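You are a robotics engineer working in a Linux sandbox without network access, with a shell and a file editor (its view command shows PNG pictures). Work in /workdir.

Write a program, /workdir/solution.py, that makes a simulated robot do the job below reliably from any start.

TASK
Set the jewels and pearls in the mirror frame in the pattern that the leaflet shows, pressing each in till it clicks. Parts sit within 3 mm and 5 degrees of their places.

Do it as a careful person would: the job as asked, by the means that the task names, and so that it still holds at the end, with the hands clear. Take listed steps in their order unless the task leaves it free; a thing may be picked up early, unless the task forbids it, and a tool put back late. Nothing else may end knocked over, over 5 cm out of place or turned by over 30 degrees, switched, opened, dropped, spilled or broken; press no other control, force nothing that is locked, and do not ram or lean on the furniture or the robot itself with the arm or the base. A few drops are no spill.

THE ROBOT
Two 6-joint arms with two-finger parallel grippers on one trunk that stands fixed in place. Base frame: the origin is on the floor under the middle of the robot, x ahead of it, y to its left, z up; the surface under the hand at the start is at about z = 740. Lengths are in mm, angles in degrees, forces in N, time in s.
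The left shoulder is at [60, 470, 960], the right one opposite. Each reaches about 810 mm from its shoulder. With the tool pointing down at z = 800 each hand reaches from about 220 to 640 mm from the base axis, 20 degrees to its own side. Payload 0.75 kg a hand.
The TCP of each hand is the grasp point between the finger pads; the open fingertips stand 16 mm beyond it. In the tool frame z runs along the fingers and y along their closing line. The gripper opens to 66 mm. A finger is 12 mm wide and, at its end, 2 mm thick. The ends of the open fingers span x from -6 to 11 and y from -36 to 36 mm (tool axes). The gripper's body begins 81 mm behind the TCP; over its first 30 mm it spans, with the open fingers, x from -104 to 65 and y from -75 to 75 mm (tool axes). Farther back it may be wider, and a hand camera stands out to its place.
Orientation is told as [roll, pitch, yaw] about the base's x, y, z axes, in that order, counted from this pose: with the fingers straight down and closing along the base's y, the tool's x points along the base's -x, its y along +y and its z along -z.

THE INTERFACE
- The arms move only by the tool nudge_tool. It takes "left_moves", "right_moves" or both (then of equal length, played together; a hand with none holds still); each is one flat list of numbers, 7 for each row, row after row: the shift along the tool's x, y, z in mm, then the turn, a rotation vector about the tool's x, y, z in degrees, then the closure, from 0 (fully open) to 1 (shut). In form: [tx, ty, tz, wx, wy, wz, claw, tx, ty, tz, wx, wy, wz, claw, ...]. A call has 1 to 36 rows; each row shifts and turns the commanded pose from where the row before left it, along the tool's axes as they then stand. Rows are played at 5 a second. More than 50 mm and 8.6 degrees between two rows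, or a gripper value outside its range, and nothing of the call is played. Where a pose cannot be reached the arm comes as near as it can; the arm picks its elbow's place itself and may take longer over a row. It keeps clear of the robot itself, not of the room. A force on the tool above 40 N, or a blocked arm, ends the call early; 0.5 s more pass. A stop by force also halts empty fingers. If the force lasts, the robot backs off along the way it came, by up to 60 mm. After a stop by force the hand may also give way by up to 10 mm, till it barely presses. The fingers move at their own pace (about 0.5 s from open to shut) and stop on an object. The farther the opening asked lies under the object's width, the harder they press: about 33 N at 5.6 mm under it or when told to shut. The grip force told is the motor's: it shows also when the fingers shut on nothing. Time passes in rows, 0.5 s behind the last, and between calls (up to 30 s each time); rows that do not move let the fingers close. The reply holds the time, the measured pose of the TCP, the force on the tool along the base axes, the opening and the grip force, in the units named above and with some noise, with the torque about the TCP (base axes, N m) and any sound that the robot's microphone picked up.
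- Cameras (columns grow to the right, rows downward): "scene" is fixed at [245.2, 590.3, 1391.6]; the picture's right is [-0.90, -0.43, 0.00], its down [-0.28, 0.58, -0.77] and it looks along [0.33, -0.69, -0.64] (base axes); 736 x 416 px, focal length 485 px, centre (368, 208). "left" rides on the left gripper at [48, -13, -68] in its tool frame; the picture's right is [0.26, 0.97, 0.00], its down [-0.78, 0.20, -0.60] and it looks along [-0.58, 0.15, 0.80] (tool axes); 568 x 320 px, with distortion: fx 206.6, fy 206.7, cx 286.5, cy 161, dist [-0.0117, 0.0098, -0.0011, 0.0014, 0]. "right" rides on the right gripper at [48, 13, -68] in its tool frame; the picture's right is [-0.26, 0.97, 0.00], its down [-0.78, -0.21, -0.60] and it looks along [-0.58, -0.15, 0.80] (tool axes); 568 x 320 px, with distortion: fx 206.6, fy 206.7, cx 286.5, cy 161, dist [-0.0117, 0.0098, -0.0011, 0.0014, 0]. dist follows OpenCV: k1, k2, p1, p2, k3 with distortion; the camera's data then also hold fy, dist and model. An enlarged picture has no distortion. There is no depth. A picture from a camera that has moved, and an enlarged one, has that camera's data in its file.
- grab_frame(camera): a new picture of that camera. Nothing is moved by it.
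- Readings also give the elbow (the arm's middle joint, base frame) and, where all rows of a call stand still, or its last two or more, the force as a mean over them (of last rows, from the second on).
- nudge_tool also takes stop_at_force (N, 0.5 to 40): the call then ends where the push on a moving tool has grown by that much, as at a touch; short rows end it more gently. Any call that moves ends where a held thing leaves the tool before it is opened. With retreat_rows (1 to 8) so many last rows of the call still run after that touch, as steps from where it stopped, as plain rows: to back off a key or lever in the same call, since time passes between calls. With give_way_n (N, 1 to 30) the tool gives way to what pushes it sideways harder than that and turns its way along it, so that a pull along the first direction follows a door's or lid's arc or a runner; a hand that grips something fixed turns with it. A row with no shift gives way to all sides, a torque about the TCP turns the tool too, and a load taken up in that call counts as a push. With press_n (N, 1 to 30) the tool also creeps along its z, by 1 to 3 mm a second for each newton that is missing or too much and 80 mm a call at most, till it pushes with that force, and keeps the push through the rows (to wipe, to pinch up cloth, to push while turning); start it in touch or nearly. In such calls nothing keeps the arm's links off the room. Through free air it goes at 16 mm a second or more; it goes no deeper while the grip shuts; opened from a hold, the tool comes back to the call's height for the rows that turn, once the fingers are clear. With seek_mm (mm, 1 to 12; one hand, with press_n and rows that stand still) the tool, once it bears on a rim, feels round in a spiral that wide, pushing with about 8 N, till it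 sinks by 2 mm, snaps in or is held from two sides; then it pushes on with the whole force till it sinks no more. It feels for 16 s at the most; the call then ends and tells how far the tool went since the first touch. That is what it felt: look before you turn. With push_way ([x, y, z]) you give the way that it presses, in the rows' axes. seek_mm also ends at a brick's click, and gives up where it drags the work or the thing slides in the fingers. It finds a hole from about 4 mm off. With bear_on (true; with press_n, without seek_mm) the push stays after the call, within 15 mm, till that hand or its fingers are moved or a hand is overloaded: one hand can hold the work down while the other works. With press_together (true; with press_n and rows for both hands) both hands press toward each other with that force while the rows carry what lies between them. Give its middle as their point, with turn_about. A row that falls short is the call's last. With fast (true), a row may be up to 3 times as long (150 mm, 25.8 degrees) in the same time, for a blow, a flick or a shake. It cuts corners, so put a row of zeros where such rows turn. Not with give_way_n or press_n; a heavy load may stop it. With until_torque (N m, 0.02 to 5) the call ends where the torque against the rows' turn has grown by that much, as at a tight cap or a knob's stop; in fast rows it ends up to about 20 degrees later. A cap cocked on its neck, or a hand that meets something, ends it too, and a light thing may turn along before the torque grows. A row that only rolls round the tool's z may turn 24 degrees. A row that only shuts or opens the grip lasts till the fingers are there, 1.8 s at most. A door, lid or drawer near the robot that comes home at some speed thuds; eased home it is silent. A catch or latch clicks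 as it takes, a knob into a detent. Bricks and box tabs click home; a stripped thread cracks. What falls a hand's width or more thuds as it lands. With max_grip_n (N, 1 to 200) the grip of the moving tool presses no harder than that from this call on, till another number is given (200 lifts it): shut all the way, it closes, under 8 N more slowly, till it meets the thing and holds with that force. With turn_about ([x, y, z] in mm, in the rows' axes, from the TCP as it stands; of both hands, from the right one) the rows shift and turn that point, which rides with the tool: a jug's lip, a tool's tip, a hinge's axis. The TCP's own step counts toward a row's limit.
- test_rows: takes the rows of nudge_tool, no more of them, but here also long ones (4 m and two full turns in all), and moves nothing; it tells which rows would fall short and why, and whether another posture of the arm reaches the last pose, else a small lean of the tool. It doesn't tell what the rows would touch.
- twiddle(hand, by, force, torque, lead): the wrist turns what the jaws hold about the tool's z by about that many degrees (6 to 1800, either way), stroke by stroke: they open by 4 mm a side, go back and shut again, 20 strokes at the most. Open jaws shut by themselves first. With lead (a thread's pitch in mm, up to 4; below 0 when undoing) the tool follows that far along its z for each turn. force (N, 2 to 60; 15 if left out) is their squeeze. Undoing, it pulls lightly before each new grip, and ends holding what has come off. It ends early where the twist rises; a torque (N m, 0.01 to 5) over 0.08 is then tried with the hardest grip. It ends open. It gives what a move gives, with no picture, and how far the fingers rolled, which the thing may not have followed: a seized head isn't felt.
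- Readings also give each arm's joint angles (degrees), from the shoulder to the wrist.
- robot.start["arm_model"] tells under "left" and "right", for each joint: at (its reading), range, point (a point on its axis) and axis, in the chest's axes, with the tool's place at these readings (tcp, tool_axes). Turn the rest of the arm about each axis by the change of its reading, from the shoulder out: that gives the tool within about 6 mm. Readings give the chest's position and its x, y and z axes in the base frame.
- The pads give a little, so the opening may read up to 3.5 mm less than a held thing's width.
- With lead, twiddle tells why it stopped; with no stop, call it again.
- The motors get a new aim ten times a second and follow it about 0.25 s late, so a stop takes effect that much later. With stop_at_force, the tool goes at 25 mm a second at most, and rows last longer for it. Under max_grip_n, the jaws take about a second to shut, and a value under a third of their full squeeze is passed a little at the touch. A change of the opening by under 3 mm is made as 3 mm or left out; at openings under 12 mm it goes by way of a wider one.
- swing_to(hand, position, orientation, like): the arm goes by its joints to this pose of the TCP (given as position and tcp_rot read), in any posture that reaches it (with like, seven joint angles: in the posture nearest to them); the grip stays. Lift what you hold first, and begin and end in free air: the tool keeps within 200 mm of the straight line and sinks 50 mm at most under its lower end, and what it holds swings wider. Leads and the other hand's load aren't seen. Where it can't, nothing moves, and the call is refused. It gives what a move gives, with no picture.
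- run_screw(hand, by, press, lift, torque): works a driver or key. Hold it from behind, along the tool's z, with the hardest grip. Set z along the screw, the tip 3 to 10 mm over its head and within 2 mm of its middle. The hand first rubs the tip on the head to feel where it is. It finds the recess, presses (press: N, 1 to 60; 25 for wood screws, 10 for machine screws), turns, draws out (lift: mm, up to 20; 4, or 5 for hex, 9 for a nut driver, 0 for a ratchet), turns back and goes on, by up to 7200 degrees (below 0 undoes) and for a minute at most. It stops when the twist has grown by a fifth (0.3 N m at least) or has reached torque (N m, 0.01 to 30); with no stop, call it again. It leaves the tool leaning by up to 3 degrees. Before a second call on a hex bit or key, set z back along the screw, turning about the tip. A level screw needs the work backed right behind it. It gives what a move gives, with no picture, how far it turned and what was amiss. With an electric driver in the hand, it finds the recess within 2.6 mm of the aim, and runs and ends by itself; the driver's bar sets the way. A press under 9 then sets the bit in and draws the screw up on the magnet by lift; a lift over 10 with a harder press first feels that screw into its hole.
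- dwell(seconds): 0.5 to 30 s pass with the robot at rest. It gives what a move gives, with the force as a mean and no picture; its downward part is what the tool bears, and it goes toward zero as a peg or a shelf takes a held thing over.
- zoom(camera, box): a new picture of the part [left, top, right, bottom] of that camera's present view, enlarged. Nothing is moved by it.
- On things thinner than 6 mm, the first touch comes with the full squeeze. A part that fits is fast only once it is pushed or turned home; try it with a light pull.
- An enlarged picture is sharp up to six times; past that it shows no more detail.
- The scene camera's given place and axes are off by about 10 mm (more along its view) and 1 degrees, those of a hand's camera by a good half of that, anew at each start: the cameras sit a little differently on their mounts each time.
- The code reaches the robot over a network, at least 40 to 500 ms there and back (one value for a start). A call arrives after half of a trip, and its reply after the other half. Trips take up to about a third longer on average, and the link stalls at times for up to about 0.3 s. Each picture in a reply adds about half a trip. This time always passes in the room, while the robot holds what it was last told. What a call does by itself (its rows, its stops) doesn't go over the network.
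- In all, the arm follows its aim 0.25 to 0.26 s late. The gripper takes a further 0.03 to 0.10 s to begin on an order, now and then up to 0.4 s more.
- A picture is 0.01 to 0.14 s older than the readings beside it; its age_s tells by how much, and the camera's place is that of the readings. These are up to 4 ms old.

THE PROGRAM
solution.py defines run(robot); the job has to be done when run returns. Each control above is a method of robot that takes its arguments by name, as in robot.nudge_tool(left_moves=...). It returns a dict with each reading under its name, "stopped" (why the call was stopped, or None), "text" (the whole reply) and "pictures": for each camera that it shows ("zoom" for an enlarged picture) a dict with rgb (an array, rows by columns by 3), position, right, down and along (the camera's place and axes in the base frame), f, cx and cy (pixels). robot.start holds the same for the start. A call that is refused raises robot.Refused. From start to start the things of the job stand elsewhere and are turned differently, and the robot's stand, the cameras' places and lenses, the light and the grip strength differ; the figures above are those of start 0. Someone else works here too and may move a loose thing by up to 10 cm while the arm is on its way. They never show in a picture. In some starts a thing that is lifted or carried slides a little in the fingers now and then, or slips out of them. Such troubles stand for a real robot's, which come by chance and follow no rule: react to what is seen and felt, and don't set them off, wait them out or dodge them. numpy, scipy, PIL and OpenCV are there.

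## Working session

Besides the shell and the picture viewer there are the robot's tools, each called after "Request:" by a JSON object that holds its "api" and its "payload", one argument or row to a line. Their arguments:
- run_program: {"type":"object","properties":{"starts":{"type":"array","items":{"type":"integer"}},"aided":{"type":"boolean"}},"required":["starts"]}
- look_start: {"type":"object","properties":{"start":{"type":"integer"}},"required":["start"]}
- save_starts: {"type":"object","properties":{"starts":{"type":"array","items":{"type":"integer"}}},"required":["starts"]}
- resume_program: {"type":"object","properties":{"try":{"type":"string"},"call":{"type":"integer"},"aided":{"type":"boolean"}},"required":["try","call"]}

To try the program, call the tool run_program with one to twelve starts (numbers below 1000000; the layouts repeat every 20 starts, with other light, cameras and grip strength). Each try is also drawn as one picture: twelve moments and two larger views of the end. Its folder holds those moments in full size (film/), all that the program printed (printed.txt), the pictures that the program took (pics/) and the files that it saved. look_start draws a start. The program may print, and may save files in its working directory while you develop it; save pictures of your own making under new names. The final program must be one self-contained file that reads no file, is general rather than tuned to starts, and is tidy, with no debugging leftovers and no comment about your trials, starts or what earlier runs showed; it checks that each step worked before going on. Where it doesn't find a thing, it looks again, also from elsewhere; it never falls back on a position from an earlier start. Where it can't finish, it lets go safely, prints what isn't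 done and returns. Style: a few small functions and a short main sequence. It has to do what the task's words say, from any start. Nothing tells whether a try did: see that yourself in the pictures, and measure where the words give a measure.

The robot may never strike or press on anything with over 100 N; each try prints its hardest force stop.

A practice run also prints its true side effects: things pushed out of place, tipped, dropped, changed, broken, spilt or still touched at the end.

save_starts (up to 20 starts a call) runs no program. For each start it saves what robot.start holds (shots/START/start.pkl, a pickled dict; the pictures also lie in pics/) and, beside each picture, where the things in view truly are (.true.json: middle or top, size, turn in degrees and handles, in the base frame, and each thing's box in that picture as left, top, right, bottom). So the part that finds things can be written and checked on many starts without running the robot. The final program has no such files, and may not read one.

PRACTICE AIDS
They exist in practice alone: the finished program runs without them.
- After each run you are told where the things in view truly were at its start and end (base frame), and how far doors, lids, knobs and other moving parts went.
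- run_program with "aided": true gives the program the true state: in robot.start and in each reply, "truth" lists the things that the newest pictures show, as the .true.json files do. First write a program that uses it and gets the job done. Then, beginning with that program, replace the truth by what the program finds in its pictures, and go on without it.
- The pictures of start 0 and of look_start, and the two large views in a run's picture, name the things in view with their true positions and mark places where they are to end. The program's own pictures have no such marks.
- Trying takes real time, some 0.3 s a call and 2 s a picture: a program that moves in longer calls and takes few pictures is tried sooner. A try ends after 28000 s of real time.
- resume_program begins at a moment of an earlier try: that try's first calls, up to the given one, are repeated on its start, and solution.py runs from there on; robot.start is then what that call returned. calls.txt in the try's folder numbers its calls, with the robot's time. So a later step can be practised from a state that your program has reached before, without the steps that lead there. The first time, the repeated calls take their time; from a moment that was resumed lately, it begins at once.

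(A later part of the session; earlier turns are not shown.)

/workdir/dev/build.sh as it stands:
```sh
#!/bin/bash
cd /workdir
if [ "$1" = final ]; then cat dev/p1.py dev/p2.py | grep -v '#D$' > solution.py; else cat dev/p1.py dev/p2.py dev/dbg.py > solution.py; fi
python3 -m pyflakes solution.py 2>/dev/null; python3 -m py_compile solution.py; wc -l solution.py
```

```bash
cd /workdir && cat -n dev/p2.py | head -420
```

```text
     1	
     2	
     3	# ---------------------------------------------------------------- an arm
     4	
     5	def tool_pose(tip, azimuth, tilt):
     6	    """The tool with its fingertips at a point, leaning out by tilt toward the azimuth."""
     7	    R = turn(UP * azimuth) @ turn([0, -tilt, 0]) @ DOWN
     8	    return pose(R, np.asarray(tip, float) - R @ TIP)
     9	
    10	
    11	def pinch_pose(base, azimuth, tilt, height=GRIP_HEIGHT):
    12	    """The tool with the ends of its fingers centred on the axis of a pose, this high along it."""
    13	    back = (5 - 3.5 * min(1, tilt / 20)) * np.cos(np.radians(tilt))
    14	    local = azimuth - heading(base[:, 0])
    15	    return base @ tool_pose(turn(UP * local) @ [-back, 0, height], local, tilt)
    16	
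    17	
    18	class Belief:
    19	    """A Kalman filter for the frame's place and yaw, and for each arm's offsets from its readings."""
    20	
    21	    def __init__(self):
    22	        self.x, self.P = np.zeros(34), spread(20, 20, 6, 3, *OFFSETS, *OFFSETS)
    23	
    24	    @property
    25	    def frame(self):
    26	        return upright(self.x[:3], self.x[3])
    27	
    28	    def place_frame(self, T):
    29	        self.x[[0, 1, 3]] = T[0, 3], T[1, 3], heading(T[:, 0])
    30	
    31	    def doubt_frame(self, mm, degrees):
    32	        self.P[:4, :4] += spread(mm, mm, 0, degrees)
    33	
    34	    def learn(self, H, surprise, noise):
    35	        gain = self.P @ H.T @ inv(H @ self.P @ H.T + noise)
    36	        self.x, self.P = self.x + gain @ surprise, self.P - gain @ H @ self.P
    37	        self.P[4:, 4:] += 0.001 * spread(*OFFSETS, *OFFSETS)
    38	
    39	
    40	class Arm:
    41	    """One arm with its hand camera. Goals are true poses; the soft joints' lag is made up for."""
    42	
    43	    def __init__(self, robot, side, belief):
    44	        self.robot, self.side, self.belief = robot, side, belief
    45	        self.sign, self.slot = (1, slice(4, 19)) if side == "left" else (-1, slice(19, 34))
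    46	        model, self.joints = robot.start["arm_model"][side], [0, 1, 3, 4, 5, 6]
    47	        self.home = np.array(model["at"])[self.joints]
    48	        self.pivots = np.array(model["point"])[self.joints] + robot.start["chest position"]
    49	        self.axes = unit(np.array(model["axis"])[self.joints])
    50	        self.shoulder, elbow, wrist = self.pivots[[1, 2, 4]]
    51	        self.upper, self.fore = norm(elbow - self.shoulder), norm(wrist - elbow)
    52	        self.hand = norm(np.add(model["tcp"], robot.start["chest position"]) - wrist)
    53	        self.lowest = np.degrees(np.arcsin(unit(elbow - self.shoulder)[2])) + self.home[1] - model["range"][1][1]
    54	        self.snaps, self.opening = 0, 66.0
    55	        self.update(robot.start)
    56	        self.command, self.camera = self.read, robot.start["pictures"][side]
    57	        self.mount = inv(self.read) @ camera_pose(self.camera)
    58	
    59	    def update(self, reply):
    60	        rotation = Rotation.from_euler("xyz", reply[f"{self.side}_tcp_rot"], degrees=True).as_matrix()
    61	        self.read = pose(rotation @ DOWN, reply[f"{self.side}_position"])
    62	        self.angles = np.array(reply[f"{self.side}_joint angles"])[self.joints]
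    63	        self.width, self.load = reply[f"{self.side}_grip_width"], reply[f"{self.side}_force"][2]
    64	
    65	    def chain(self, angles):
    66	        """How the tool has moved from its home, and the steps that a degree of each joint gives."""
    67	        T, pivots, axes = np.eye(4), [], []
    68	        for pivot, axis, angle in zip(self.pivots, self.axes, angles - self.home):
    69	            pivots.append(apply(T, pivot))
    70	            axes.append(T[:3, :3] @ axis)
    71	            T = T @ stepped(np.eye(4), np.r_[0, 0, 0, axis * angle], pivot)
    72	        return T, np.hstack([np.radians(np.cross(axes, apply(self.read, TIP) - pivots)), axes]).T
    73	
    74	    def predict(self):
    75	        """The tool's true pose, its change with each offset, and the play that no offset explains.
    76	
    77	        The offsets: one for each joint, a sag of the three pitching joints, a shift and a turn.
    78	        """
    79	        x, (T, J) = self.belief.x[self.slot], self.chain(self.angles)
    80	        bend = np.eye(6, 9)
    81	        bend[[1, 2, 4], [6, 7, 8]] = J[2, [1, 2, 4]] / [10, 6, 2]
    82	        true = self.chain(self.angles + bend @ x[:9])[0] @ inv(T) @ self.read
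    83	        true = stepped(true, np.r_[x[9:12], true[:3, :3] @ x[12:]], apply(true, TIP))
    84	        H = np.hstack([J @ bend, np.eye(6)])
    85	        H[3:, 12:] = true[:3, :3]
    86	        return true, H, J @ spread(0.1, 0.1, 0.1, 0.3, 0.3, 0.3) @ J.T + spread(0.4, 0.4, 0.4, 0.2, 0.2, 0.2)
    87	
    88	    @property
    89	    def true(self):
    90	        return self.predict()[0]
    91	
    92	    @property
    93	    def tip(self):
    94	        return apply(self.true, TIP)
    95	
    96	    @property
    97	    def holding(self):
    98	        return self.opening == 0 and self.width > 12
    99	
   100	    def strain(self, T):
   101	        """0 for an easy pose; it grows near the end of the reach and where the wrist gets straight."""
   102	        wrist = apply(T, -self.hand * UP) - self.shoulder
   103	        reach = norm(wrist)
   104	        if reach > self.upper + self.fore - 10:
   105	            return np.inf
   106	        rise = np.arcsin(wrist[2] / reach) + np.arccos(
   107	            (self.upper ** 2 + reach ** 2 - self.fore ** 2) / (2 * self.upper * reach))
   108	        forearm = unit(wrist - self.upper * (np.cos(rise) * unit(wrist * [1, 1, 0]) + np.sin(rise) * UP))
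   109	        spare, bend = np.degrees(rise) - self.lowest, np.degrees(np.arccos(forearm @ T[:3, 2]))
   110	        if spare < 5 or bend < 16 or T[2, 2] > forearm[2] * (forearm @ T[:3, 2]) - 0.03:
   111	            return np.inf
   112	        return 2 * max(0, 8 - spare) + 0.5 * max(0, 30 - bend)
   113	
   114	    def play(self, path, rest=0):
   115	        """Moves the command through (pose, mm a row) pairs; True if nothing stopped the arm."""
   116	        rows, claw = [], 1 - self.opening / 66
   117	        for goal, pace in path:
   118	            step = difference(goal, self.command, (0, 0, 0))
   119	            count = int(np.ceil(max(1, norm(step[:3]) / pace, norm(step[3:]) / 7)))
   120	            for _ in range(count):
   121	                R = self.command[:3, :3]
   122	                rows.append([*(step[:3] / count) @ R, *(step[3:] / count) @ R, claw])
   123	                self.command = stepped(self.command, step / count, self.command[:3, 3])
   124	        rows += [[0, 0, 0, 0, 0, 0, claw]] * rest
   125	        for first in range(0, len(rows), 36):
   126	            reply = self.robot.nudge_tool(**{f"{self.side}_moves": np.ravel(rows[first:first + 36]).tolist()})
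   127	            self.update(reply)
   128	            self.snaps += "snap" in reply["text"]
   129	            trace(self, reply)  #D
   130	            if reply["stopped"] or "out of reach" in reply["text"]:
   131	                self.command = self.read
   132	                return False
   133	        return True
   134	
   135	    def toward(self, T):
   136	        """The command that takes the tool to T if the lag stays as it is."""
   137	        return stepped(self.command, difference(T, self.true, TIP), apply(self.command, TIP))
   138	
   139	    def grip(self, opening):
   140	        self.opening = opening
   141	        self.play([], rest=3)
   142	
   143	    def rise(self, z):
   144	        for _ in range(4):
   145	            if self.tip[2] < z:
   146	                self.play([(shifted(self.command, (z + 10 - self.tip[2]) * UP), 14)])
   147	
   148	    def travel(self, T, height, pace=35):
   149	        """Goes up to the height, across to over T, and stays there."""
   150	        self.rise(height)
   151	        above = shifted(T, max(0, height + 6 - apply(T, TIP)[2]) * UP)
   152	        for _ in range(3):
   153	            held = self.holding
   154	            if self.play([(self.toward(above), pace)]) or held != self.holding:
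   155	                return
   156	        raise Stuck(f"the {self.side} arm can't get to {apply(T, TIP).round()}")
   157	
   158	    def settle(self, T, tolerance, tries=3):
   159	        """Comes down on T from the same side each time, so that the joints' friction repeats."""
   160	        out = unit((T[:3, 3] - self.shoulder) * [1, 1, 0])
   161	        for attempt in range(tries):
   162	            step = difference(T, self.true, TIP)
   163	            goal = stepped(self.command, step * (1 if attempt < 2 else 0.7), apply(self.command, TIP))
   164	            start = stepped(goal, np.r_[22 * UP - 5 * out + 4 * np.cross(UP, out), goal[:3, :3] @ [1, 0, 1]],
   165	                            apply(goal, TIP))
   166	            if not self.play([(start, 25), (shifted(goal, 8 * UP), 8), (goal, 4)], rest=1):
   167	                return
   168	            miss = difference(T, self.true, TIP)
   169	            if norm(miss[:2]) < tolerance and abs(miss[2]) < 3 and norm(miss[3:]) < 1.5:
   170	                return
   171	
   172	    def lower(self, z):
   173	        for _ in range(4):
   174	            if self.tip[2] > z + 0.5:
   175	                self.play([(shifted(self.command, 0.9 * (z - self.tip[2]) * UP), 3)])
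   176	
   177	    def touch(self, depth):
   178	        """Goes down till the tool bears on something; gives the command at which it first did."""
   179	        command, z = self.command, self.tip[2]
   180	        for down in np.arange(2.5, depth + 6, 2.5):
   181	            if not self.play([(shifted(command, -down * UP), 2.5)]):
   182	                return self.command
   183	            if down - (z - self.tip[2]) > 3:
   184	                break
   185	        return shifted(command, (self.tip[2] - z) * UP)
   186	
   187	    def press(self, depth, force):
   188	        """Touches and pushes harder and harder till a snap is heard, then eases off; True on a snap.
   189	
   190	        Each joint is asked for just its share of the force, so that the push goes straight down.
   191	        """
   192	        snaps, base = self.snaps, self.touch(depth)
   193	        angles, z, load, push = self.angles, self.tip[2], self.load, 4
   194	        T, J = self.chain(angles)
   195	        share = -np.degrees(J[2]) / STIFFNESS
   196	        while self.snaps == snaps and self.load - load < force - 4 and push < 1.4 * force:
   197	            push += 7 if push < 15 else 4
   198	            pressing = self.chain(angles + push * share)[0] @ inv(T) @ base
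   199	            if not self.play([(shifted(pressing, min(0, self.tip[2] - z) * UP), 6)], rest=2):
   200	                return self.snaps > snaps
   201	        self.play([(shifted(base, (self.tip[2] - z + 1) * UP), 12)])
   202	        return self.snaps > snaps
   203	
   204	    def shove(self, shift, dig=0.0):
   205	        """Moves the fingertips sideways against a load, then takes the strain off again."""
   206	        command, start = self.command, self.true
   207	        goal = shifted(start, shift - dig * UP)
   208	        for _ in range(24):
   209	            step = difference(goal, self.true, TIP)
   210	            if norm(step[:2]) < 2.5:
   211	                break
   212	            step[:2] *= min(1, 11 / norm(step[:2]))
   213	            if not self.play([(stepped(self.command, step, apply(self.command, TIP)), 5)]):
   214	                return
   215	        self.play([(stepped(command, difference(self.true, start, TIP), apply(command, TIP)), 10)])
   216	
   217	    def look(self, centre=None, radius=None):
   218	        """A picture of the whole view, or of the surroundings of a point, with the fingers masked."""
   219	        true, size = self.true, np.array(self.camera["rgb"].shape[1::-1])
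   220	        middle, half = size / 2, size[1] / 2
   221	        if centre is not None:
   222	            middle = View(self.camera, true @ self.mount).project(centre)
   223	            half = self.camera["f"] * radius / max(apply(inv(true @ self.mount), centre)[2], 30)
   224	        view = View(zoom(self.robot, self.side, middle, half), true @ self.mount)
   225	        view.tool = true
   226	        for sign in (-1, 1):
   227	            view.hide(apply(true, finger_shape(sign, self.width, range(0, 80, 6))))
   228	            view.hide(apply(true, finger_shape(sign, self.width, range(46, 80, 6), 0.42)))
   229	        return view
   230	
   231	    def park(self, x=265, height=TABLE + 85):
   232	        self.travel(tool_pose((x, self.sign * 330, height), -self.sign * 40, 0), height - 10)
   233	
   234	    def calibrate(self):
   235	        """Measures where the camera truly sits on the hand."""
   236	        self.opening = 66.0
   237	        for x, height in ((265, 80), (290, 75), (240, 100), (320, 120)):
   238	            self.park(x, TABLE + height)
   239	            view = self.look(apply(self.true, (2, 0, TIP[2])), 30)
   240	            view.free[:], view.T, view.eye = 1, self.mount, self.mount[:3, 3]
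   241	            mount = find_mount(view, self.width)
   242	            if mount is not None and norm(mount[:3, 3] - self.mount[:3, 3]) < 20:
   243	                self.mount = mount
   244	                note("mount", mount[:3, 3])  #D
   245	                return
   246	        raise Stuck(f"the {self.side} camera doesn't make out its fingertips")
   247	
   248	
   249	def zoom(robot, camera, middle, half):
   250	    """An enlarged picture round a place (column, row), half high to each side."""
   251	    size = np.array(robot.start["pictures"][camera]["rgb"].shape[1::-1])
   252	    half = size / 2 * np.clip(2 * half / size[1], 1 / 6, 1)
   253	    middle = np.clip(middle, half, size - half)
   254	    box = np.round([*(middle - half), *(middle + half)]).astype(int).tolist()
   255	    return robot.zoom(camera=camera, box=box)["pictures"]["zoom"]
   256	
   257	
   258	# ---------------------------------------------------------------- the job
   259	
   260	class Job:
   261	    def __init__(self, robot):
   262	        self.robot, self.belief = robot, Belief()
   263	        self.arms = [Arm(robot, side, self.belief) for side in ("left", "right")]
   264	        self.active = None
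   265	        self.pattern, self.loose, self.filled, self.snapped = {}, [], set(), set()
   266	        self.belief.x[2] = TABLE + RIM_HEIGHT + 7
   267	
   268	    @property
   269	    def ground(self):
   270	        return self.belief.x[2] - RIM_HEIGHT
   271	
   272	    @property
   273	    def safe(self):
   274	        return self.belief.x[2] + CARRY_HEIGHT
   275	
   276	    def socket_pose(self, socket, frame=None):
   277	        return (self.belief.frame if frame is None else frame) @ upright((*np.multiply(socket, PITCH), 0))
   278	
   279	    def set_jewels(self):
   280	        return [Jewel(self.pattern[s], shifted(self.socket_pose(s), -SEAT_DEPTH * UP)) for s in self.filled]
   281	
   282	    def use(self, arm):
   283	        """Gets the other arm out of the way."""
   284	        if self.active not in (None, arm):
   285	            self.active.park()
   286	        self.active = arm
   287	
   288	    # ---- looking
   289	
   290	    def scene(self, centre=None, radius=None):
   291	        view = View(self.robot.grab_frame(camera="scene")["pictures"]["scene"])
   292	        if centre is None:
   293	            return view
   294	        return View(zoom(self.robot, "scene", view.project(centre), view.f * radius / norm(centre - view.eye)))
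   295	
   296	    def lookouts(self):
   297	        """Wide views of the work: the scene camera's, then each hand's from some places high up."""
   298	        self.use(None)
   299	        yield self.scene()
   300	        for (x, y, azimuth, tilt), arm in itertools.product(((430, 230, -15, 0), (470, 110, -25, 20)), self.arms):
   301	            self.use(arm)
   302	            arm.travel(tool_pose((x, arm.sign * y, TABLE + 190), arm.sign * azimuth, tilt), self.safe)
   303	            yield arm.look()
   304	
   305	    def read_leaflet(self):
   306	        for view in self.lookouts():
   307	            for spot in colourful_spots(view):
   308	                pattern = read_pattern(View(zoom(self.robot, self.active.side if self.active else "scene", spot, 65)))
   309	                if pattern:
   310	                    self.pattern = pattern
   311	                    note("pattern", [pattern[s] for s in SOCKETS])  #D
   312	                    return
   313	        raise Stuck("the leaflet's pattern can't be read")
   314	
   315	    def locate_frame(self):
   316	        for view in self.lookouts():
   317	            frame = find_frame(view, self.belief.x[2] - SEAT_DEPTH)
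   318	            if frame is not None:
   319	                self.belief.place_frame(frame)
   320	                return
   321	        raise Stuck("the frame can't be found")
   322	
   323	    def see_frame(self, arm, view, guess=None):
   324	        """Fits the rims in a hand's view and learns from it: the frame as it lies by the hand, or None."""
   325	        true, sensitivity, play = arm.predict()
   326	        tip, frame, H = apply(true, TIP), self.belief.frame, np.zeros((6, 34))
   327	        H[:3, :3], H[:, arm.slot] = np.eye(3), -sensitivity
   328	        H[:, 3] = np.r_[np.radians(np.cross(UP, tip - frame[:3, 3])), UP]
   329	        seen_from = view.tool @ inv(true)
   330	        for jewel in self.set_jewels():
   331	            view.hide(apply(seen_from @ jewel.pose, SHAPES[jewel.kind] * [1.04, 1.04, 1] + SEAT_DEPTH / 3 * UP))
   332	        if guess is None:
   333	            found = fit_frame(view, seen_from @ frame, tip, 2 * (H @ self.belief.P @ H.T + play))
   334	        else:
   335	            found = fit_frame(view, guess, guess[:3, 3], spread(6, 6, 8, 3.5, 3.5, 3))
   336	        surprise = difference(inv(seen_from) @ found.pose, frame, apply(inv(frame), tip))
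   337	        note("   frame", surprise, found.count, found.support, picture(view, found.pose))  #D
   338	        if found.support < 0.27 or found.count < 40:
   339	            return None
   340	        pivot = tip if guess is None else guess[:3, 3]
   341	        lever = np.eye(6)
   342	        lever[:3, 3:] = np.radians(np.cross(np.eye(3), tip - pivot)).T
   343	        self.belief.learn(H, surprise, play + lever @ inv(found.information + 1e-3 * np.eye(6)) @ lever.T)
   344	        return arm.true @ inv(view.tool) @ found.pose
   345	
   346	    def sight_frame(self, arm):
   347	        """Finds the frame afresh with a hand's camera, from above and then from close by."""
   348	        self.use(arm)
   349	        for attempt, (back, height) in enumerate(((60, 110), (30, 90), (90, 140), (60, 110))):
   350	            if attempt == 3:
   351	                self.locate_frame()
   352	                self.use(arm)
   353	            self.belief.doubt_frame(8, 3)
   354	            self.visit(arm, back, height)
   355	            view = arm.look()
   356	            guess = find_frame(view, self.belief.x[2] - SEAT_DEPTH)
   357	            if guess is None:
   358	                continue
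   359	            quarters = round((self.belief.x[3] - heading(guess[:, 0])) / 90)
   360	            if self.see_frame(arm, view, guess @ upright(SEAT_DEPTH * UP, 90 * quarters)) is not None:
   361	                self.visit(arm, 40, 35)
   362	                if self.see_frame(arm, arm.look()) is not None:
   363	                    return
   364	        raise Stuck("the hand's camera doesn't make out the frame")
   365	
   366	    def visit(self, arm, back, height):
   367	        """Takes the hand over the frame, on the line from its middle to the shoulder."""
   368	        way = unit((self.belief.x[:3] - arm.shoulder) * [1, 1, 0])
   369	        for tilt, more in sorted(itertools.product(TILTS, (0, 30, 60, 90)), key=lambda pair: pair[0] + pair[1]):
   370	            T = tool_pose(self.belief.x[:3] - (back + more) * way + height * UP, heading(way), tilt)
   371	            if arm.strain(T) < 2:
   372	                return arm.travel(T, self.safe)
   373	        raise Stuck("the frame is out of reach")
   374	
   375	    def see_jewel(self, arm, jewel, cov, yaws=(0,), view=None):
   376	        """The jewel as the hand's camera finds it near the given pose, or None."""
   377	        view = view or arm.look(apply(jewel.pose, 9 * UP), 20 + 2.5 * np.sqrt(cov[0, 0]))
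   378	        found = fit_jewel(view, jewel.kind, view.tool @ inv(arm.true) @ jewel.pose, cov, yaws)
   379	        T = arm.true @ inv(view.tool) @ found.pose
   380	        note("   jewel", T[:3, 3], difference(T, jewel.pose, (0, 0, 0)), found.support, "in hand", (inv(arm.true) @ T)[:3, 3], picture(view, None, [(jewel.kind, found.pose)]))  #D
   381	        return Jewel(jewel.kind, T) if found.support > 0.24 else None
   382	
   383	    def survey(self, kind=None):
   384	        """Lists the loose jewels, looking from more places till those that are needed are seen."""
   385	        needed = Counter(k for s, k in self.pattern.items() if s not in self.filled and kind in (None, k))
   386	        self.loose = []
   387	        for view in self.lookouts():
   388	            seen = find_frame(view, self.belief.x[2] - SEAT_DEPTH) if self.active is None else None
   389	            mend = self.belief.x[:3] - seen[:3, 3] if seen is not None else np.zeros(3)
   390	            for found, place in find_jewels(view, self.ground):
   391	                T = upright(place + mend * [1, 1, 0], self.belief.x[3])
   392	                beside = abs(apply(inv(self.belief.frame), T[:3, 3])[:2]).max() > HALF_FRAME
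   393	                if beside and all(norm(T[:3, 3] - j.pose[:3, 3]) > 28 for j in self.loose):
   394	                    self.loose.append(Jewel(found, T))
   395	            note("survey", [(j.kind, *j.pose[:2, 3].round().tolist()) for j in self.loose], picture(view, None))  #D
   396	            if not needed - Counter(j.kind for j in self.loose):
   397	                return
   398	
   399	    # ---- planning
   400	
   401	    def stances(self, arm, base, kind, opening, others):
   402	        """For each tilt, the best way to pinch a jewel that stands at base, clear of the others."""
   403	        radial, yaw = heading(base[:3, 3] - arm.shoulder), heading(base[:, 0])
   404	        if kind == "purple":
   405	            azimuths = radial + (yaw - radial) % 90 - np.array([0, 90])
   406	        else:
   407	            azimuths = radial + np.array([0, -15, 15, -30, 30, -45, 45])
   408	        hand = np.vstack([finger_shape(s, opening, (0, 8, 16, 24)) for s in (-1, 1)]
   409	                         + [[[66, y - arm.sign * 13, -55] for y in (-22, 0, 22)]])
   410	        tops = np.array([j.pose[:3, 3] + 21 * UP for j in others if norm(j.pose[:2, 3] - base[:2, 3]) > 15]
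   411	                        + [self.socket_pose(s)[:3, 3] - 3 * UP for s in SOCKETS])
   412	
   413	        def rate(azimuth, tilt):
   414	            T = pinch_pose(base, azimuth, tilt)
   415	            offsets = apply(T, hand)[:, None] - tops
   416	            room = np.maximum(norm(offsets[..., :2], axis=-1) - 13, offsets[..., 2]).min()
   417	            strain = max(arm.strain(T), arm.strain(shifted(T, 45 * UP)))
   418	            return Stance(strain + 0.06 * abs(azimuth - radial) + 3 * max(0, 4 - room), azimuth, tilt)
   419	
   420	        return [min(rate(azimuth, tilt) for azimuth in azimuths) for tilt in TILTS]
```

```bash
cd /workdir && cat -n dev/p2.py | tail -n +421; cat -n dev/dbg.py
```

```text
   421	
   422	    def carry_plan(self, arm, jewel, goal):
   423	        """The cost and the two stances, of equal tilt, to take the jewel and to set it on the goal."""
   424	        others = self.loose + self.set_jewels()
   425	        pairs = zip(self.stances(arm, jewel.pose, jewel.kind, WIDE, others),
   426	                    self.stances(arm, goal, jewel.kind, LOOSE, others))
   427	        return min((a.cost + b.cost + a.tilt + a.tilt ** 2 / 30, a, b) for a, b in pairs)
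   428	
   429	    def next_move(self, kind):
   430	        """The arm, jewel and socket to do next, from the cheapest pairing of all of this kind."""
   431	        jewels = [j for j in self.loose if j.kind == kind]
   432	        sockets = [s for s in SOCKETS if self.pattern[s] == kind and s not in self.filled]
   433	        costs = np.array([[[min(self.carry_plan(arm, j, self.socket_pose(s))[0], 500) for arm in self.arms]
   434	                           for s in sockets] for j in jewels])
   435	        moves = [(self.arms[costs[j, s].argmin()], jewels[j], sockets[s], costs[j, s].min())
   436	                 for j, s in zip(*linear_sum_assignment(costs.min(2)))]
   437	        return min(moves, key=lambda move: (move[3] >= 500, move[0] is not self.active, -move[3]))
   438	
   439	    # ---- handling
   440	
   441	    def take(self, arm, jewel, goal):
   442	        """Picks the jewel up, to be set on the goal: its pose in the hand and the stance there, or None."""
   443	        yaws = (0, 22, -22, 45) if jewel.kind == "purple" else (0, 10, -10) if jewel.kind in HUES else (0,)
   444	        _, stance, _ = self.carry_plan(arm, jewel, goal)
   445	        arm.opening = WIDE
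   446	        arm.travel(pinch_pose(jewel.pose, *stance[1:]), self.safe)
   447	        jewel = self.see_jewel(arm, jewel, spread(6, 6, 2, 0.7, 0.7, 8), yaws)
   448	        if jewel is None:
   449	            return None
   450	        cost, stance, setting = self.carry_plan(arm, jewel, goal)
   451	        note("take", jewel.kind, cost, stance, setting)  #D
   452	        if cost == np.inf:
   453	            return None
   454	        arm.settle(pinch_pose(jewel.pose, *stance[1:], GRIP_HEIGHT + 14), 4, tries=1)
   455	        for attempt in range(5):
   456	            jewel = self.see_jewel(arm, jewel, spread(2, 2, 1.5, 0.7, 0.7, 2))
   457	            if jewel is None:
   458	                return None
   459	            T = pinch_pose(jewel.pose, *stance[1:])
   460	            miss = difference(T, arm.true, TIP)
   461	            note("   miss", miss)  #D
   462	            if norm(miss[:2]) < 1.6 + 0.3 * attempt and abs(miss[2]) < 0.9 + 0.2 * attempt:
   463	                break
   464	            arm.settle(shifted(T, 3.5 * UP), 1.2)
   465	            arm.lower(apply(T, TIP)[2])
   466	        arm.grip(0)
   467	        if not arm.holding:
   468	            return None
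   469	        jewel = self.see_jewel(arm, jewel, spread(1.5, 1.5, 1, 0.7, 0.7, 5), yaws[:3] if jewel.kind != "purple" else (0,)) or jewel
   470	        return inv(arm.true) @ jewel.pose, setting
   471	
   472	    def setting_pose(self, kind, held, goal, azimuth):
   473	        """The tool's pose that stands the held jewel on the goal, with the tool near the azimuth."""
   474	        spin = azimuth - heading((goal @ inv(held))[:, 1]) + 90
   475	        spin = 90 * round(spin / 90) if kind == "purple" else spin
   476	        return goal @ upright((0, 0, 0), spin) @ inv(held)
   477	
   478	    def aim(self, arm, kind, held, socket, azimuth):
   479	        """Brings the held jewel just over its socket; gives its pose in the hand, or None if it is lost."""
   480	        frame = self.belief.frame
   481	        for attempt in range(7):
   482	            T = self.setting_pose(kind, held, self.socket_pose(socket, frame), azimuth)
   483	            arm.settle(shifted(T, (12 if attempt == 0 else 5) * UP), *((4, 1) if attempt == 0 else (0.8, 3)))
   484	            if not arm.holding:
   485	                return None
   486	            view = arm.look(apply(arm.true @ held, 5 * UP), 36)
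   487	            jewel = self.see_jewel(arm, Jewel(kind, arm.true @ held), spread(1, 1, 1, 1, 1, 2), view=view)
   488	            if jewel is not None:
   489	                held = inv(arm.true) @ jewel.pose
   490	            view = arm.look() if attempt == 0 else view
   491	            view.hide(apply(view.tool @ held, SHAPES[kind] * 1.05))
   492	            frame = self.see_frame(arm, view)
   493	            if frame is None:
   494	                view = arm.look()
   495	                view.hide(apply(view.tool @ held, SHAPES[kind] * 1.05))
   496	                self.belief.doubt_frame(3, 1)
   497	                frame = self.see_frame(arm, view)
   498	            if frame is None:
   499	                self.sight_frame(arm)
   500	                frame = self.belief.frame
   501	                arm.travel(T, self.safe)
   502	                continue
   503	            miss = (inv(self.socket_pose(socket, frame)) @ arm.true @ held)
   504	            note("   foot", miss[:3, 3], np.degrees(miss[:2, 2]), heading(miss[:, 0]) % 90, "grip height", apply(inv(held), TIP))  #D
   505	            if attempt and norm(miss[:2, 3]) < 0.7 + 0.1 * attempt and miss[2, 3] < 9:
   506	                break
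   507	        return held
   508	
   509	    def set_jewel(self, arm, jewel, socket):
   510	        """Takes one jewel to its socket and presses it in; False if it got lost on the way."""
   511	        self.use(arm)
   512	        self.loose = [j for j in self.loose if j is not jewel]
   513	        note("=====", arm.side, jewel.kind, jewel.pose[:2, 3], socket)  #D
   514	        taken = self.take(arm, jewel, self.socket_pose(socket))
   515	        if taken is None:
   516	            return False
   517	        held, stance = taken
   518	        arm.travel(self.setting_pose(jewel.kind, held, self.socket_pose(socket), stance.azimuth), self.safe, 25)
   519	        snapped = False
   520	        for _ in range(2):
   521	            held = self.aim(arm, jewel.kind, held, socket, stance.azimuth) if arm.holding else None
   522	            if held is None:
   523	                return False
   524	            snapped = arm.press(14, 28)
   525	            self.belief.doubt_frame(1.5, 0.6)
   526	            note("   pressed", snapped, truth(self.robot, jewel.kind, arm))  #D
   527	            if snapped:
   528	                break
   529	        arm.grip(LOOSE)
   530	        self.filled.add(socket)
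   531	        arm.rise(self.safe)
   532	        if snapped or self.press_home(arm, socket, stance):
   533	            self.snapped.add(socket)
   534	        note("RESULT", socket, snapped, socket in self.snapped, truth(self.robot, jewel.kind, arm))  #D
   535	        return True
   536	
   537	    def press_home(self, arm, socket, stance):
   538	        """Presses a jewel that sits in its socket with the shut fingertips; True on a snap."""
   539	        top = SHAPES[self.pattern[socket]][:, 2].max()
   540	        for _ in range(3):
   541	            arm.opening = LOOSE
   542	            arm.travel(pinch_pose(self.socket_pose(socket), *stance[1:], top), self.safe)
   543	            arm.settle(pinch_pose(self.socket_pose(socket), *stance[1:], top + 8), 4, tries=1)
   544	            frame = self.see_frame(arm, arm.look())
   545	            T = pinch_pose(self.socket_pose(socket, frame), *stance[1:], top + 3)
   546	            arm.opening = 0
   547	            arm.settle(T, 1.2)
   548	            snapped = arm.press(12, 30)
   549	            note("   pressed home", snapped, picture(arm.look(arm.tip, 40), None))  #D
   550	            self.belief.doubt_frame(1.5, 0.6)
   551	            arm.rise(self.safe)
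   552	            if snapped:
   553	                return True
   554	        return False
   555	
   556	    def set_all(self, kind):
   557	        wanted = {s for s in SOCKETS if self.pattern[s] == kind}
   558	        for _ in range(len(wanted) + 5):
   559	            if wanted <= self.filled:
   560	                return
   561	            if not any(j.kind == kind for j in self.loose):
   562	                self.survey(kind)
   563	            if not any(j.kind == kind for j in self.loose):
   564	                return
   565	            arm, jewel, socket, cost = self.next_move(kind)
   566	            if cost >= 500:
   567	                return
   568	            if not self.set_jewel(arm, jewel, socket):
   569	                arm.grip(WIDE)
   570	                note("LOST", truth(self.robot, None, arm))  #D
   571	                self.survey(kind)
   572	
   573	    def nearest_arm(self, point):
   574	        return min(self.arms, key=lambda arm: norm(point - arm.shoulder))
   575	
   576	    def draw_frame_near(self):
   577	        """Hooks the shut fingers into an empty socket and slides the frame to the work spot."""
   578	        for _ in range(3):
   579	            shift = np.r_[WORK_SPOT - self.belief.x[:2], 0]
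   580	            note("===== draw", shift, self.belief.x[:4])  #D
   581	            if norm(shift) < 8:
   582	                return
   583	            hook = max((self.socket_pose(s) for s in SOCKETS if 0 in s), key=lambda T: T[:3, 3] @ shift)
   584	            arm = self.nearest_arm(hook[:3, 3])
   585	            self.use(arm)
   586	            stance = min(self.stances(arm, hook, "pearl", 0, self.loose), key=lambda s: s.cost + s.tilt)
   587	            arm.opening = LOOSE
   588	            socket = min(SOCKETS, key=lambda s: norm(self.socket_pose(s)[:3, 3] - hook[:3, 3]))
   589	            arm.travel(pinch_pose(hook, *stance[1:]), self.safe)
   590	            frame = self.see_frame(arm, arm.look())
   591	            arm.opening = 0
   592	            arm.settle(pinch_pose(shifted(self.socket_pose(socket, frame), 2 * unit(shift)), *stance[1:], 5), 2.5)
   593	            arm.touch(12)
   594	            start = arm.tip
   595	            arm.shove(shift + 5 * unit(shift), dig=0.7)
   596	            self.belief.x[:2] += (arm.tip - start - 5 * unit(shift))[:2]
   597	            arm.opening = 0
   598	            arm.rise(self.safe)
   599	            arm.opening = LOOSE
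   600	            self.sight_frame(arm)
   601	
   602	    def push_frame_back(self, home):
   603	        """Pushes the frame to its first place, with both fingers on the edge that faces away from it."""
   604	        for _ in range(2):
   605	            shift = (home[:3, 3] - self.belief.x[:3]) * [1, 1, 0]
   606	            note("===== back", shift, self.belief.x[:4])  #D
   607	            if norm(shift) < 12:
   608	                return
   609	            azimuth = self.belief.x[3] + 90 * round((heading(shift) - self.belief.x[3]) / 90)
   610	            inward = turn(UP * azimuth)[:, 0]
   611	            start = self.belief.x[:3] - (HALF_FRAME + 14) * inward - 6 * UP
   612	            arm = self.active or self.nearest_arm(start)
   613	            tilts = [t for t in TILTS[3:] if arm.strain(tool_pose(start + shift + 14 * inward, azimuth, t)) < 3]
   614	            if not tilts:
   615	                return
   616	            self.use(arm)
   617	            arm.opening = 66.0
   618	            arm.travel(tool_pose(start, azimuth, tilts[0]), self.safe)
   619	            arm.settle(tool_pose(start + 5 * UP, azimuth, tilts[0]), 4)
   620	            arm.lower(start[2])
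   621	            note("   at edge", picture(arm.look(), self.belief.frame))  #D
   622	            before = arm.tip
   623	            arm.shove(shift + 9 * inward)
   624	            self.belief.x[:2] += (arm.tip - before - 9 * inward)[:2]
   625	            arm.play([(shifted(arm.command, -10 * inward), 10)])
   626	            self.sight_frame(arm)
   627	
   628	
   629	def run(robot):
   630	    job = Job(robot)
   631	    try:
   632	        for arm in job.arms:
   633	            arm.calibrate()
   634	        job.read_leaflet()
   635	        job.locate_frame()
   636	        for arm in job.arms:
   637	            job.sight_frame(arm)
   638	        home = job.belief.frame
   639	        job.draw_frame_near()
   640	        job.survey()
   641	        for kind in STEPS:
   642	            job.set_all(kind)
   643	        job.push_frame_back(home)
   644	    except Stuck as reason:
   645	        print("Stopped:", reason)
   646	    job.use(None)
   647	    note("END", sorted(set(SOCKETS) - job.snapped), job.belief.x[:4], truth(robot, None, None), picture(job.scene(job.belief.x[:3], 150), None))  #D
     1	
     2	
     3	import pickle as _pk, traceback as _tb, sys as _sys
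     4	np.set_printoptions(precision=1, suppress=True, linewidth=250, legacy='1.25')
     5	_OUT = open("out.txt", "w"); _LOG = []; _N = [0]; _T = [0.]; _LAST = [None]
     6	def _fmt(x):
     7	    if isinstance(x, Stance): return '(%.0f az%.0f t%d)' % x
     8	    return '%.2f' % x if isinstance(x, (float, np.floating)) else str(x)
     9	def note(*a): _OUT.write(" ".join(_fmt(x) for x in a) + "\n"); _OUT.flush()
    10	def trace(arm, r):
    11	    fr = _sys._getframe(2); tag = fr.f_code.co_name; _T[0] = r['time']
    12	    extra = [l for l in r['text'].split('\n') if not l.startswith(('left_', 'right_', 'time', 'chest', 'left joints', 'right joints', 'stops so far'))]
    13	    _LOG.append(dict(side=arm.side, cmd=arm.command, r={k: v for k, v in r.items() if k not in ('pictures', 'truth')}, tag=tag, true=arm.true))
    14	    note('.' + tag, arm.side[0], '%.0f' % r['time'], 'tip', arm.tip, 'lag', difference(arm.read, arm.command, TIP), 'F', np.array(r[arm.side + '_force']), 'w', arm.width, *extra)
    15	def picture(v, F, jew=()):
    16	    im = (v.raw * (0.7 + 0.3 * v.free[..., None])).astype(np.uint8)
    17	    pts = [(u, (255, 0, 0)) for o in (-1, 1) for u in v.project(apply(F, RIMS[0] + o * RIMS[1]))] if F is not None else []
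    18	    for k, T in jew: pts += [(u, (0, 255, 0)) for u in v.project(outline(v, apply(T, SHAPES[k]))[0])]
    19	    for u, c in pts:
    20	        u = np.round(u).astype(int)
    21	        if 0 <= u[0] < im.shape[1] and 0 <= u[1] < im.shape[0]: im[u[1], u[0]] = c
    22	    _N[0] += 1; cv2.imwrite('d%03d.jpg' % _N[0], np.ascontiguousarray(im[..., ::-1]), [1, 92, cv2.IMWRITE_JPEG_SAMPLING_FACTOR, cv2.IMWRITE_JPEG_SAMPLING_FACTOR_444])
    23	    return 'd%03d' % _N[0]
    24	def truth(robot, kind, arm):
    25	    if 'truth' not in robot.start: return ''
    26	    if kind is None: r = robot.grab_frame(camera='scene')
    27	    else: r = robot.grab_frame(camera=arm.side)
    28	    T = r.get('truth') or []
    29	    T = T['things'] if isinstance(T, dict) and 'things' in T else T
    30	    if kind is not None: T = sorted([t for t in T if kind in t['name']], key=lambda t: norm(np.array(t['centre'][:2]) - arm.tip[:2]))[:1]
    31	    return [(t['name'].split()[1][:4], *[int(x) for x in t['centre']], int(t['yaw']), t.get('tilt')) for t in T]
    32	_fj, _ff = fit_jewel, fit_frame
    33	def _keep(fn, name):
    34	    def wrapped(view, *a):
    35	        out = fn(view, *a)
    36	        _FITS.append(dict(name=name, n=_N[0] + 1, png=cv2.imencode('.png', view.raw)[1], f=view.f, centre=view.centre, T=view.T, free=np.packbits(view.free > .5), args=a, out=tuple(out), tool=getattr(view, 'tool', None)))
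    37	        return out
    38	    return wrapped
    39	_FITS = []
    40	fit_jewel, fit_frame = _keep(_fj, 'jewel'), _keep(_ff, 'frame')
    41	_run = run
    42	def run(robot):
    43	    try: _run(robot)
    44	    except Exception: note(_tb.format_exc()); print('CRASH')
    45	    finally:
    46	        _pk.dump(_LOG, open('log.pkl', 'wb'))
    47	        for k in range(0, len(_FITS), 20): _pk.dump(_FITS[k:k + 20], open('fits%02d.pkl' % (k // 20), 'wb'))
```

```bash
cd /workdir && dev/build.sh && cat dev/mont.py
```

```text
1148 solution.py
import sys,numpy as np,cv2
# usage: mont.py out cols width files...
out,cols,w=sys.argv[1],int(sys.argv[2]),int(sys.argv[3]);ims=[]
for f in sys.argv[4:]:
    im=cv2.imread(f);h=int(round(w*320/568));im=cv2.resize(im,(w,h),interpolation=cv2.INTER_AREA if im.shape[1]>w else cv2.INTER_CUBIC)
    cv2.putText(im,f.split('/')[-1][:-4],(4,14),0,.5,(0,255,0),1);ims.append(im)
while len(ims)%cols:ims.append(ims[0]*0)
cv2.imwrite(out,np.vstack([np.hstack(ims[i:i+cols]) for i in range(0,len(ims),cols)]))
```

Request:
{"api": "run_program", "payload": {
  "starts": [0,3],
  "aided": true
}}

```text
start 0: the program ran to its end; ended at 923 s after 751 calls; force stops 2, the hardest at 40 N; side effects: none; picture: runs/010_start0/film.png
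truly, at the start (base frame, mm): square purple jewel middle [485.0, 215.0, 758.0], turned -90.0 degrees; dome pearl middle [615.0, -235.0, 759.0], turned -90.0 degrees; round pink jewel middle [485.0, 275.0, 758.0], turned -90.0 degrees; dome pearl middle [615.0, 275.0, 759.0], turned -90.0 degrees; square purple jewel middle [550.0, 155.0, 758.0], turned -90.0 degrees; round blue jewel middle [550.0, -175.0, 758.0], turned -90.0 degrees; round blue jewel middle [485.0, 155.0, 758.0], turned -90.0 degrees; dome pearl middle [550.0, 275.0, 759.0], turned -90.0 degrees; dome pearl middle [550.0, 215.0, 759.0], turned -90.0 degrees; round pink jewel middle [550.0, -295.0, 758.0], turned -90.0 degrees; round pink jewel middle [485.0, -295.0, 758.0], turned -90.0 degrees; square purple jewel middle [615.0, -295.0, 758.0], turned -90.0 degrees; round blue jewel middle [550.0, -235.0, 758.0], turned -90.0 degrees; dome pearl middle [615.0, 155.0, 759.0], turned -90.0 degrees; round blue jewel middle [485.0, -235.0, 758.0], turned -90.0 degrees; square purple jewel middle [615.0, 215.0, 758.0], turned -90.0 degrees
truly, at the end (base frame, mm): square purple jewel middle [411.0, 79.0, 769.0], turned -92.0 degrees; dome pearl middle [615.0, -235.0, 759.0], turned -90.0 degrees; round pink jewel middle [451.0, 78.0, 769.0], turned -107.0 degrees; dome pearl middle [570.0, 34.0, 770.0], turned -124.0 degrees; square purple jewel middle [406.0, -81.0, 769.0], turned 178.0 degrees; round blue jewel middle [410.0, 39.0, 769.0], turned -59.0 degrees; round blue jewel middle [531.0, 75.0, 769.0], turned -89.0 degrees; dome pearl middle [409.0, -1.0, 770.0], turned -118.0 degrees; dome pearl middle [491.0, 77.0, 770.0], turned -101.0 degrees; round pink jewel middle [569.0, -6.0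, 769.0], turned -18.0 degrees; round pink jewel middle [446.0, -82.0, 769.0], turned -59.0 degrees; square purple jewel middle [566.0, -86.0, 769.0], turned -91.0 degrees; round blue jewel middle [407.0, -41.0, 769.0], turned -57.0 degrees; dome pearl middle [486.0, -83.0, 770.0], turned -110.0 degrees; round blue jewel middle [526.0, -85.0, 769.0], turned -72.0 degrees; square purple jewel middle [571.0, 74.0, 769.0], turned -91.0 degrees

start 3: the program ran to its end; ended at 683 s after 579 calls; force stops 0; side effects: sg stone12 is still touched; picture: runs/010_start3/film.png
truly, at the start (base frame, mm): square purple jewel middle [485.0, 215.0, 758.0], turned -90.0 degrees; dome pearl middle [615.0, -235.0, 759.0], turned -90.0 degrees; round pink jewel middle [485.0, 275.0, 758.0], turned -90.0 degrees; dome pearl middle [615.0, 275.0, 759.0], turned -90.0 degrees; square purple jewel middle [550.0, 155.0, 758.0], turned -90.0 degrees; round blue jewel middle [550.0, -175.0, 758.0], turned -90.0 degrees; round blue jewel middle [485.0, 155.0, 758.0], turned -90.0 degrees; dome pearl middle [550.0, 275.0, 759.0], turned -90.0 degrees; dome pearl middle [550.0, 215.0, 759.0], turned -90.0 degrees; round pink jewel middle [550.0, -295.0, 758.0], turned -90.0 degrees; round pink jewel middle [485.0, -295.0, 758.0], turned -90.0 degrees; square purple jewel middle [615.0, -295.0, 758.0], turned -90.0 degrees; round blue jewel middle [550.0, -235.0, 758.0], turned -90.0 degrees; dome pearl middle [615.0, 155.0, 759.0], turned -90.0 degrees; round blue jewel middle [485.0, -235.0, 758.0], turned -90.0 degrees; square purple jewel middle [615.0, 215.0, 758.0], turned -90.0 degrees
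truly, at the end (base frame, mm): square purple jewel middle [424.0, 62.0, 769.0], turned -175.0 degrees; dome pearl middle [514.0, -92.0, 770.0], turned -74.0 degrees; round pink jewel middle [464.0, 65.0, 769.0], turned -111.0 degrees; dome pearl middle [615.0, 275.0, 759.0], turned -90.0 degrees; square purple jewel middle [434.0, -98.0, 769.0], turned -176.0 degrees; round blue jewel middle [550.0, -175.0, 758.0], turned -90.0 degrees; round blue jewel middle [485.0, 155.0, 758.0], turned -90.0 degrees; dome pearl middle [503.0, 67.0, 770.0], turned -112.0 degrees; dome pearl middle [429.0, -18.0, 770.0], turned -116.0 degrees; round pink jewel middle [550.0, -295.0, 758.0], turned -90.0 degrees; round pink jewel middle [474.0, -95.0, 769.0], turned -70.0 degrees; square purple jewel middle [594.0, -87.0, 769.0], turned -86.0 degrees; round blue jewel middle [261.0, -332.0, 823.0], turned -76.0 degrees; dome pearl middle [586.0, 33.0, 770.0], turned -102.0 degrees; round blue jewel middle [485.0, -235.0, 758.0], turned -90.0 degrees; square purple jewel middle [583.0, 73.0, 769.0], turned -84.0 degrees
Stopped: the hand's camera doesn't make out the frame
```

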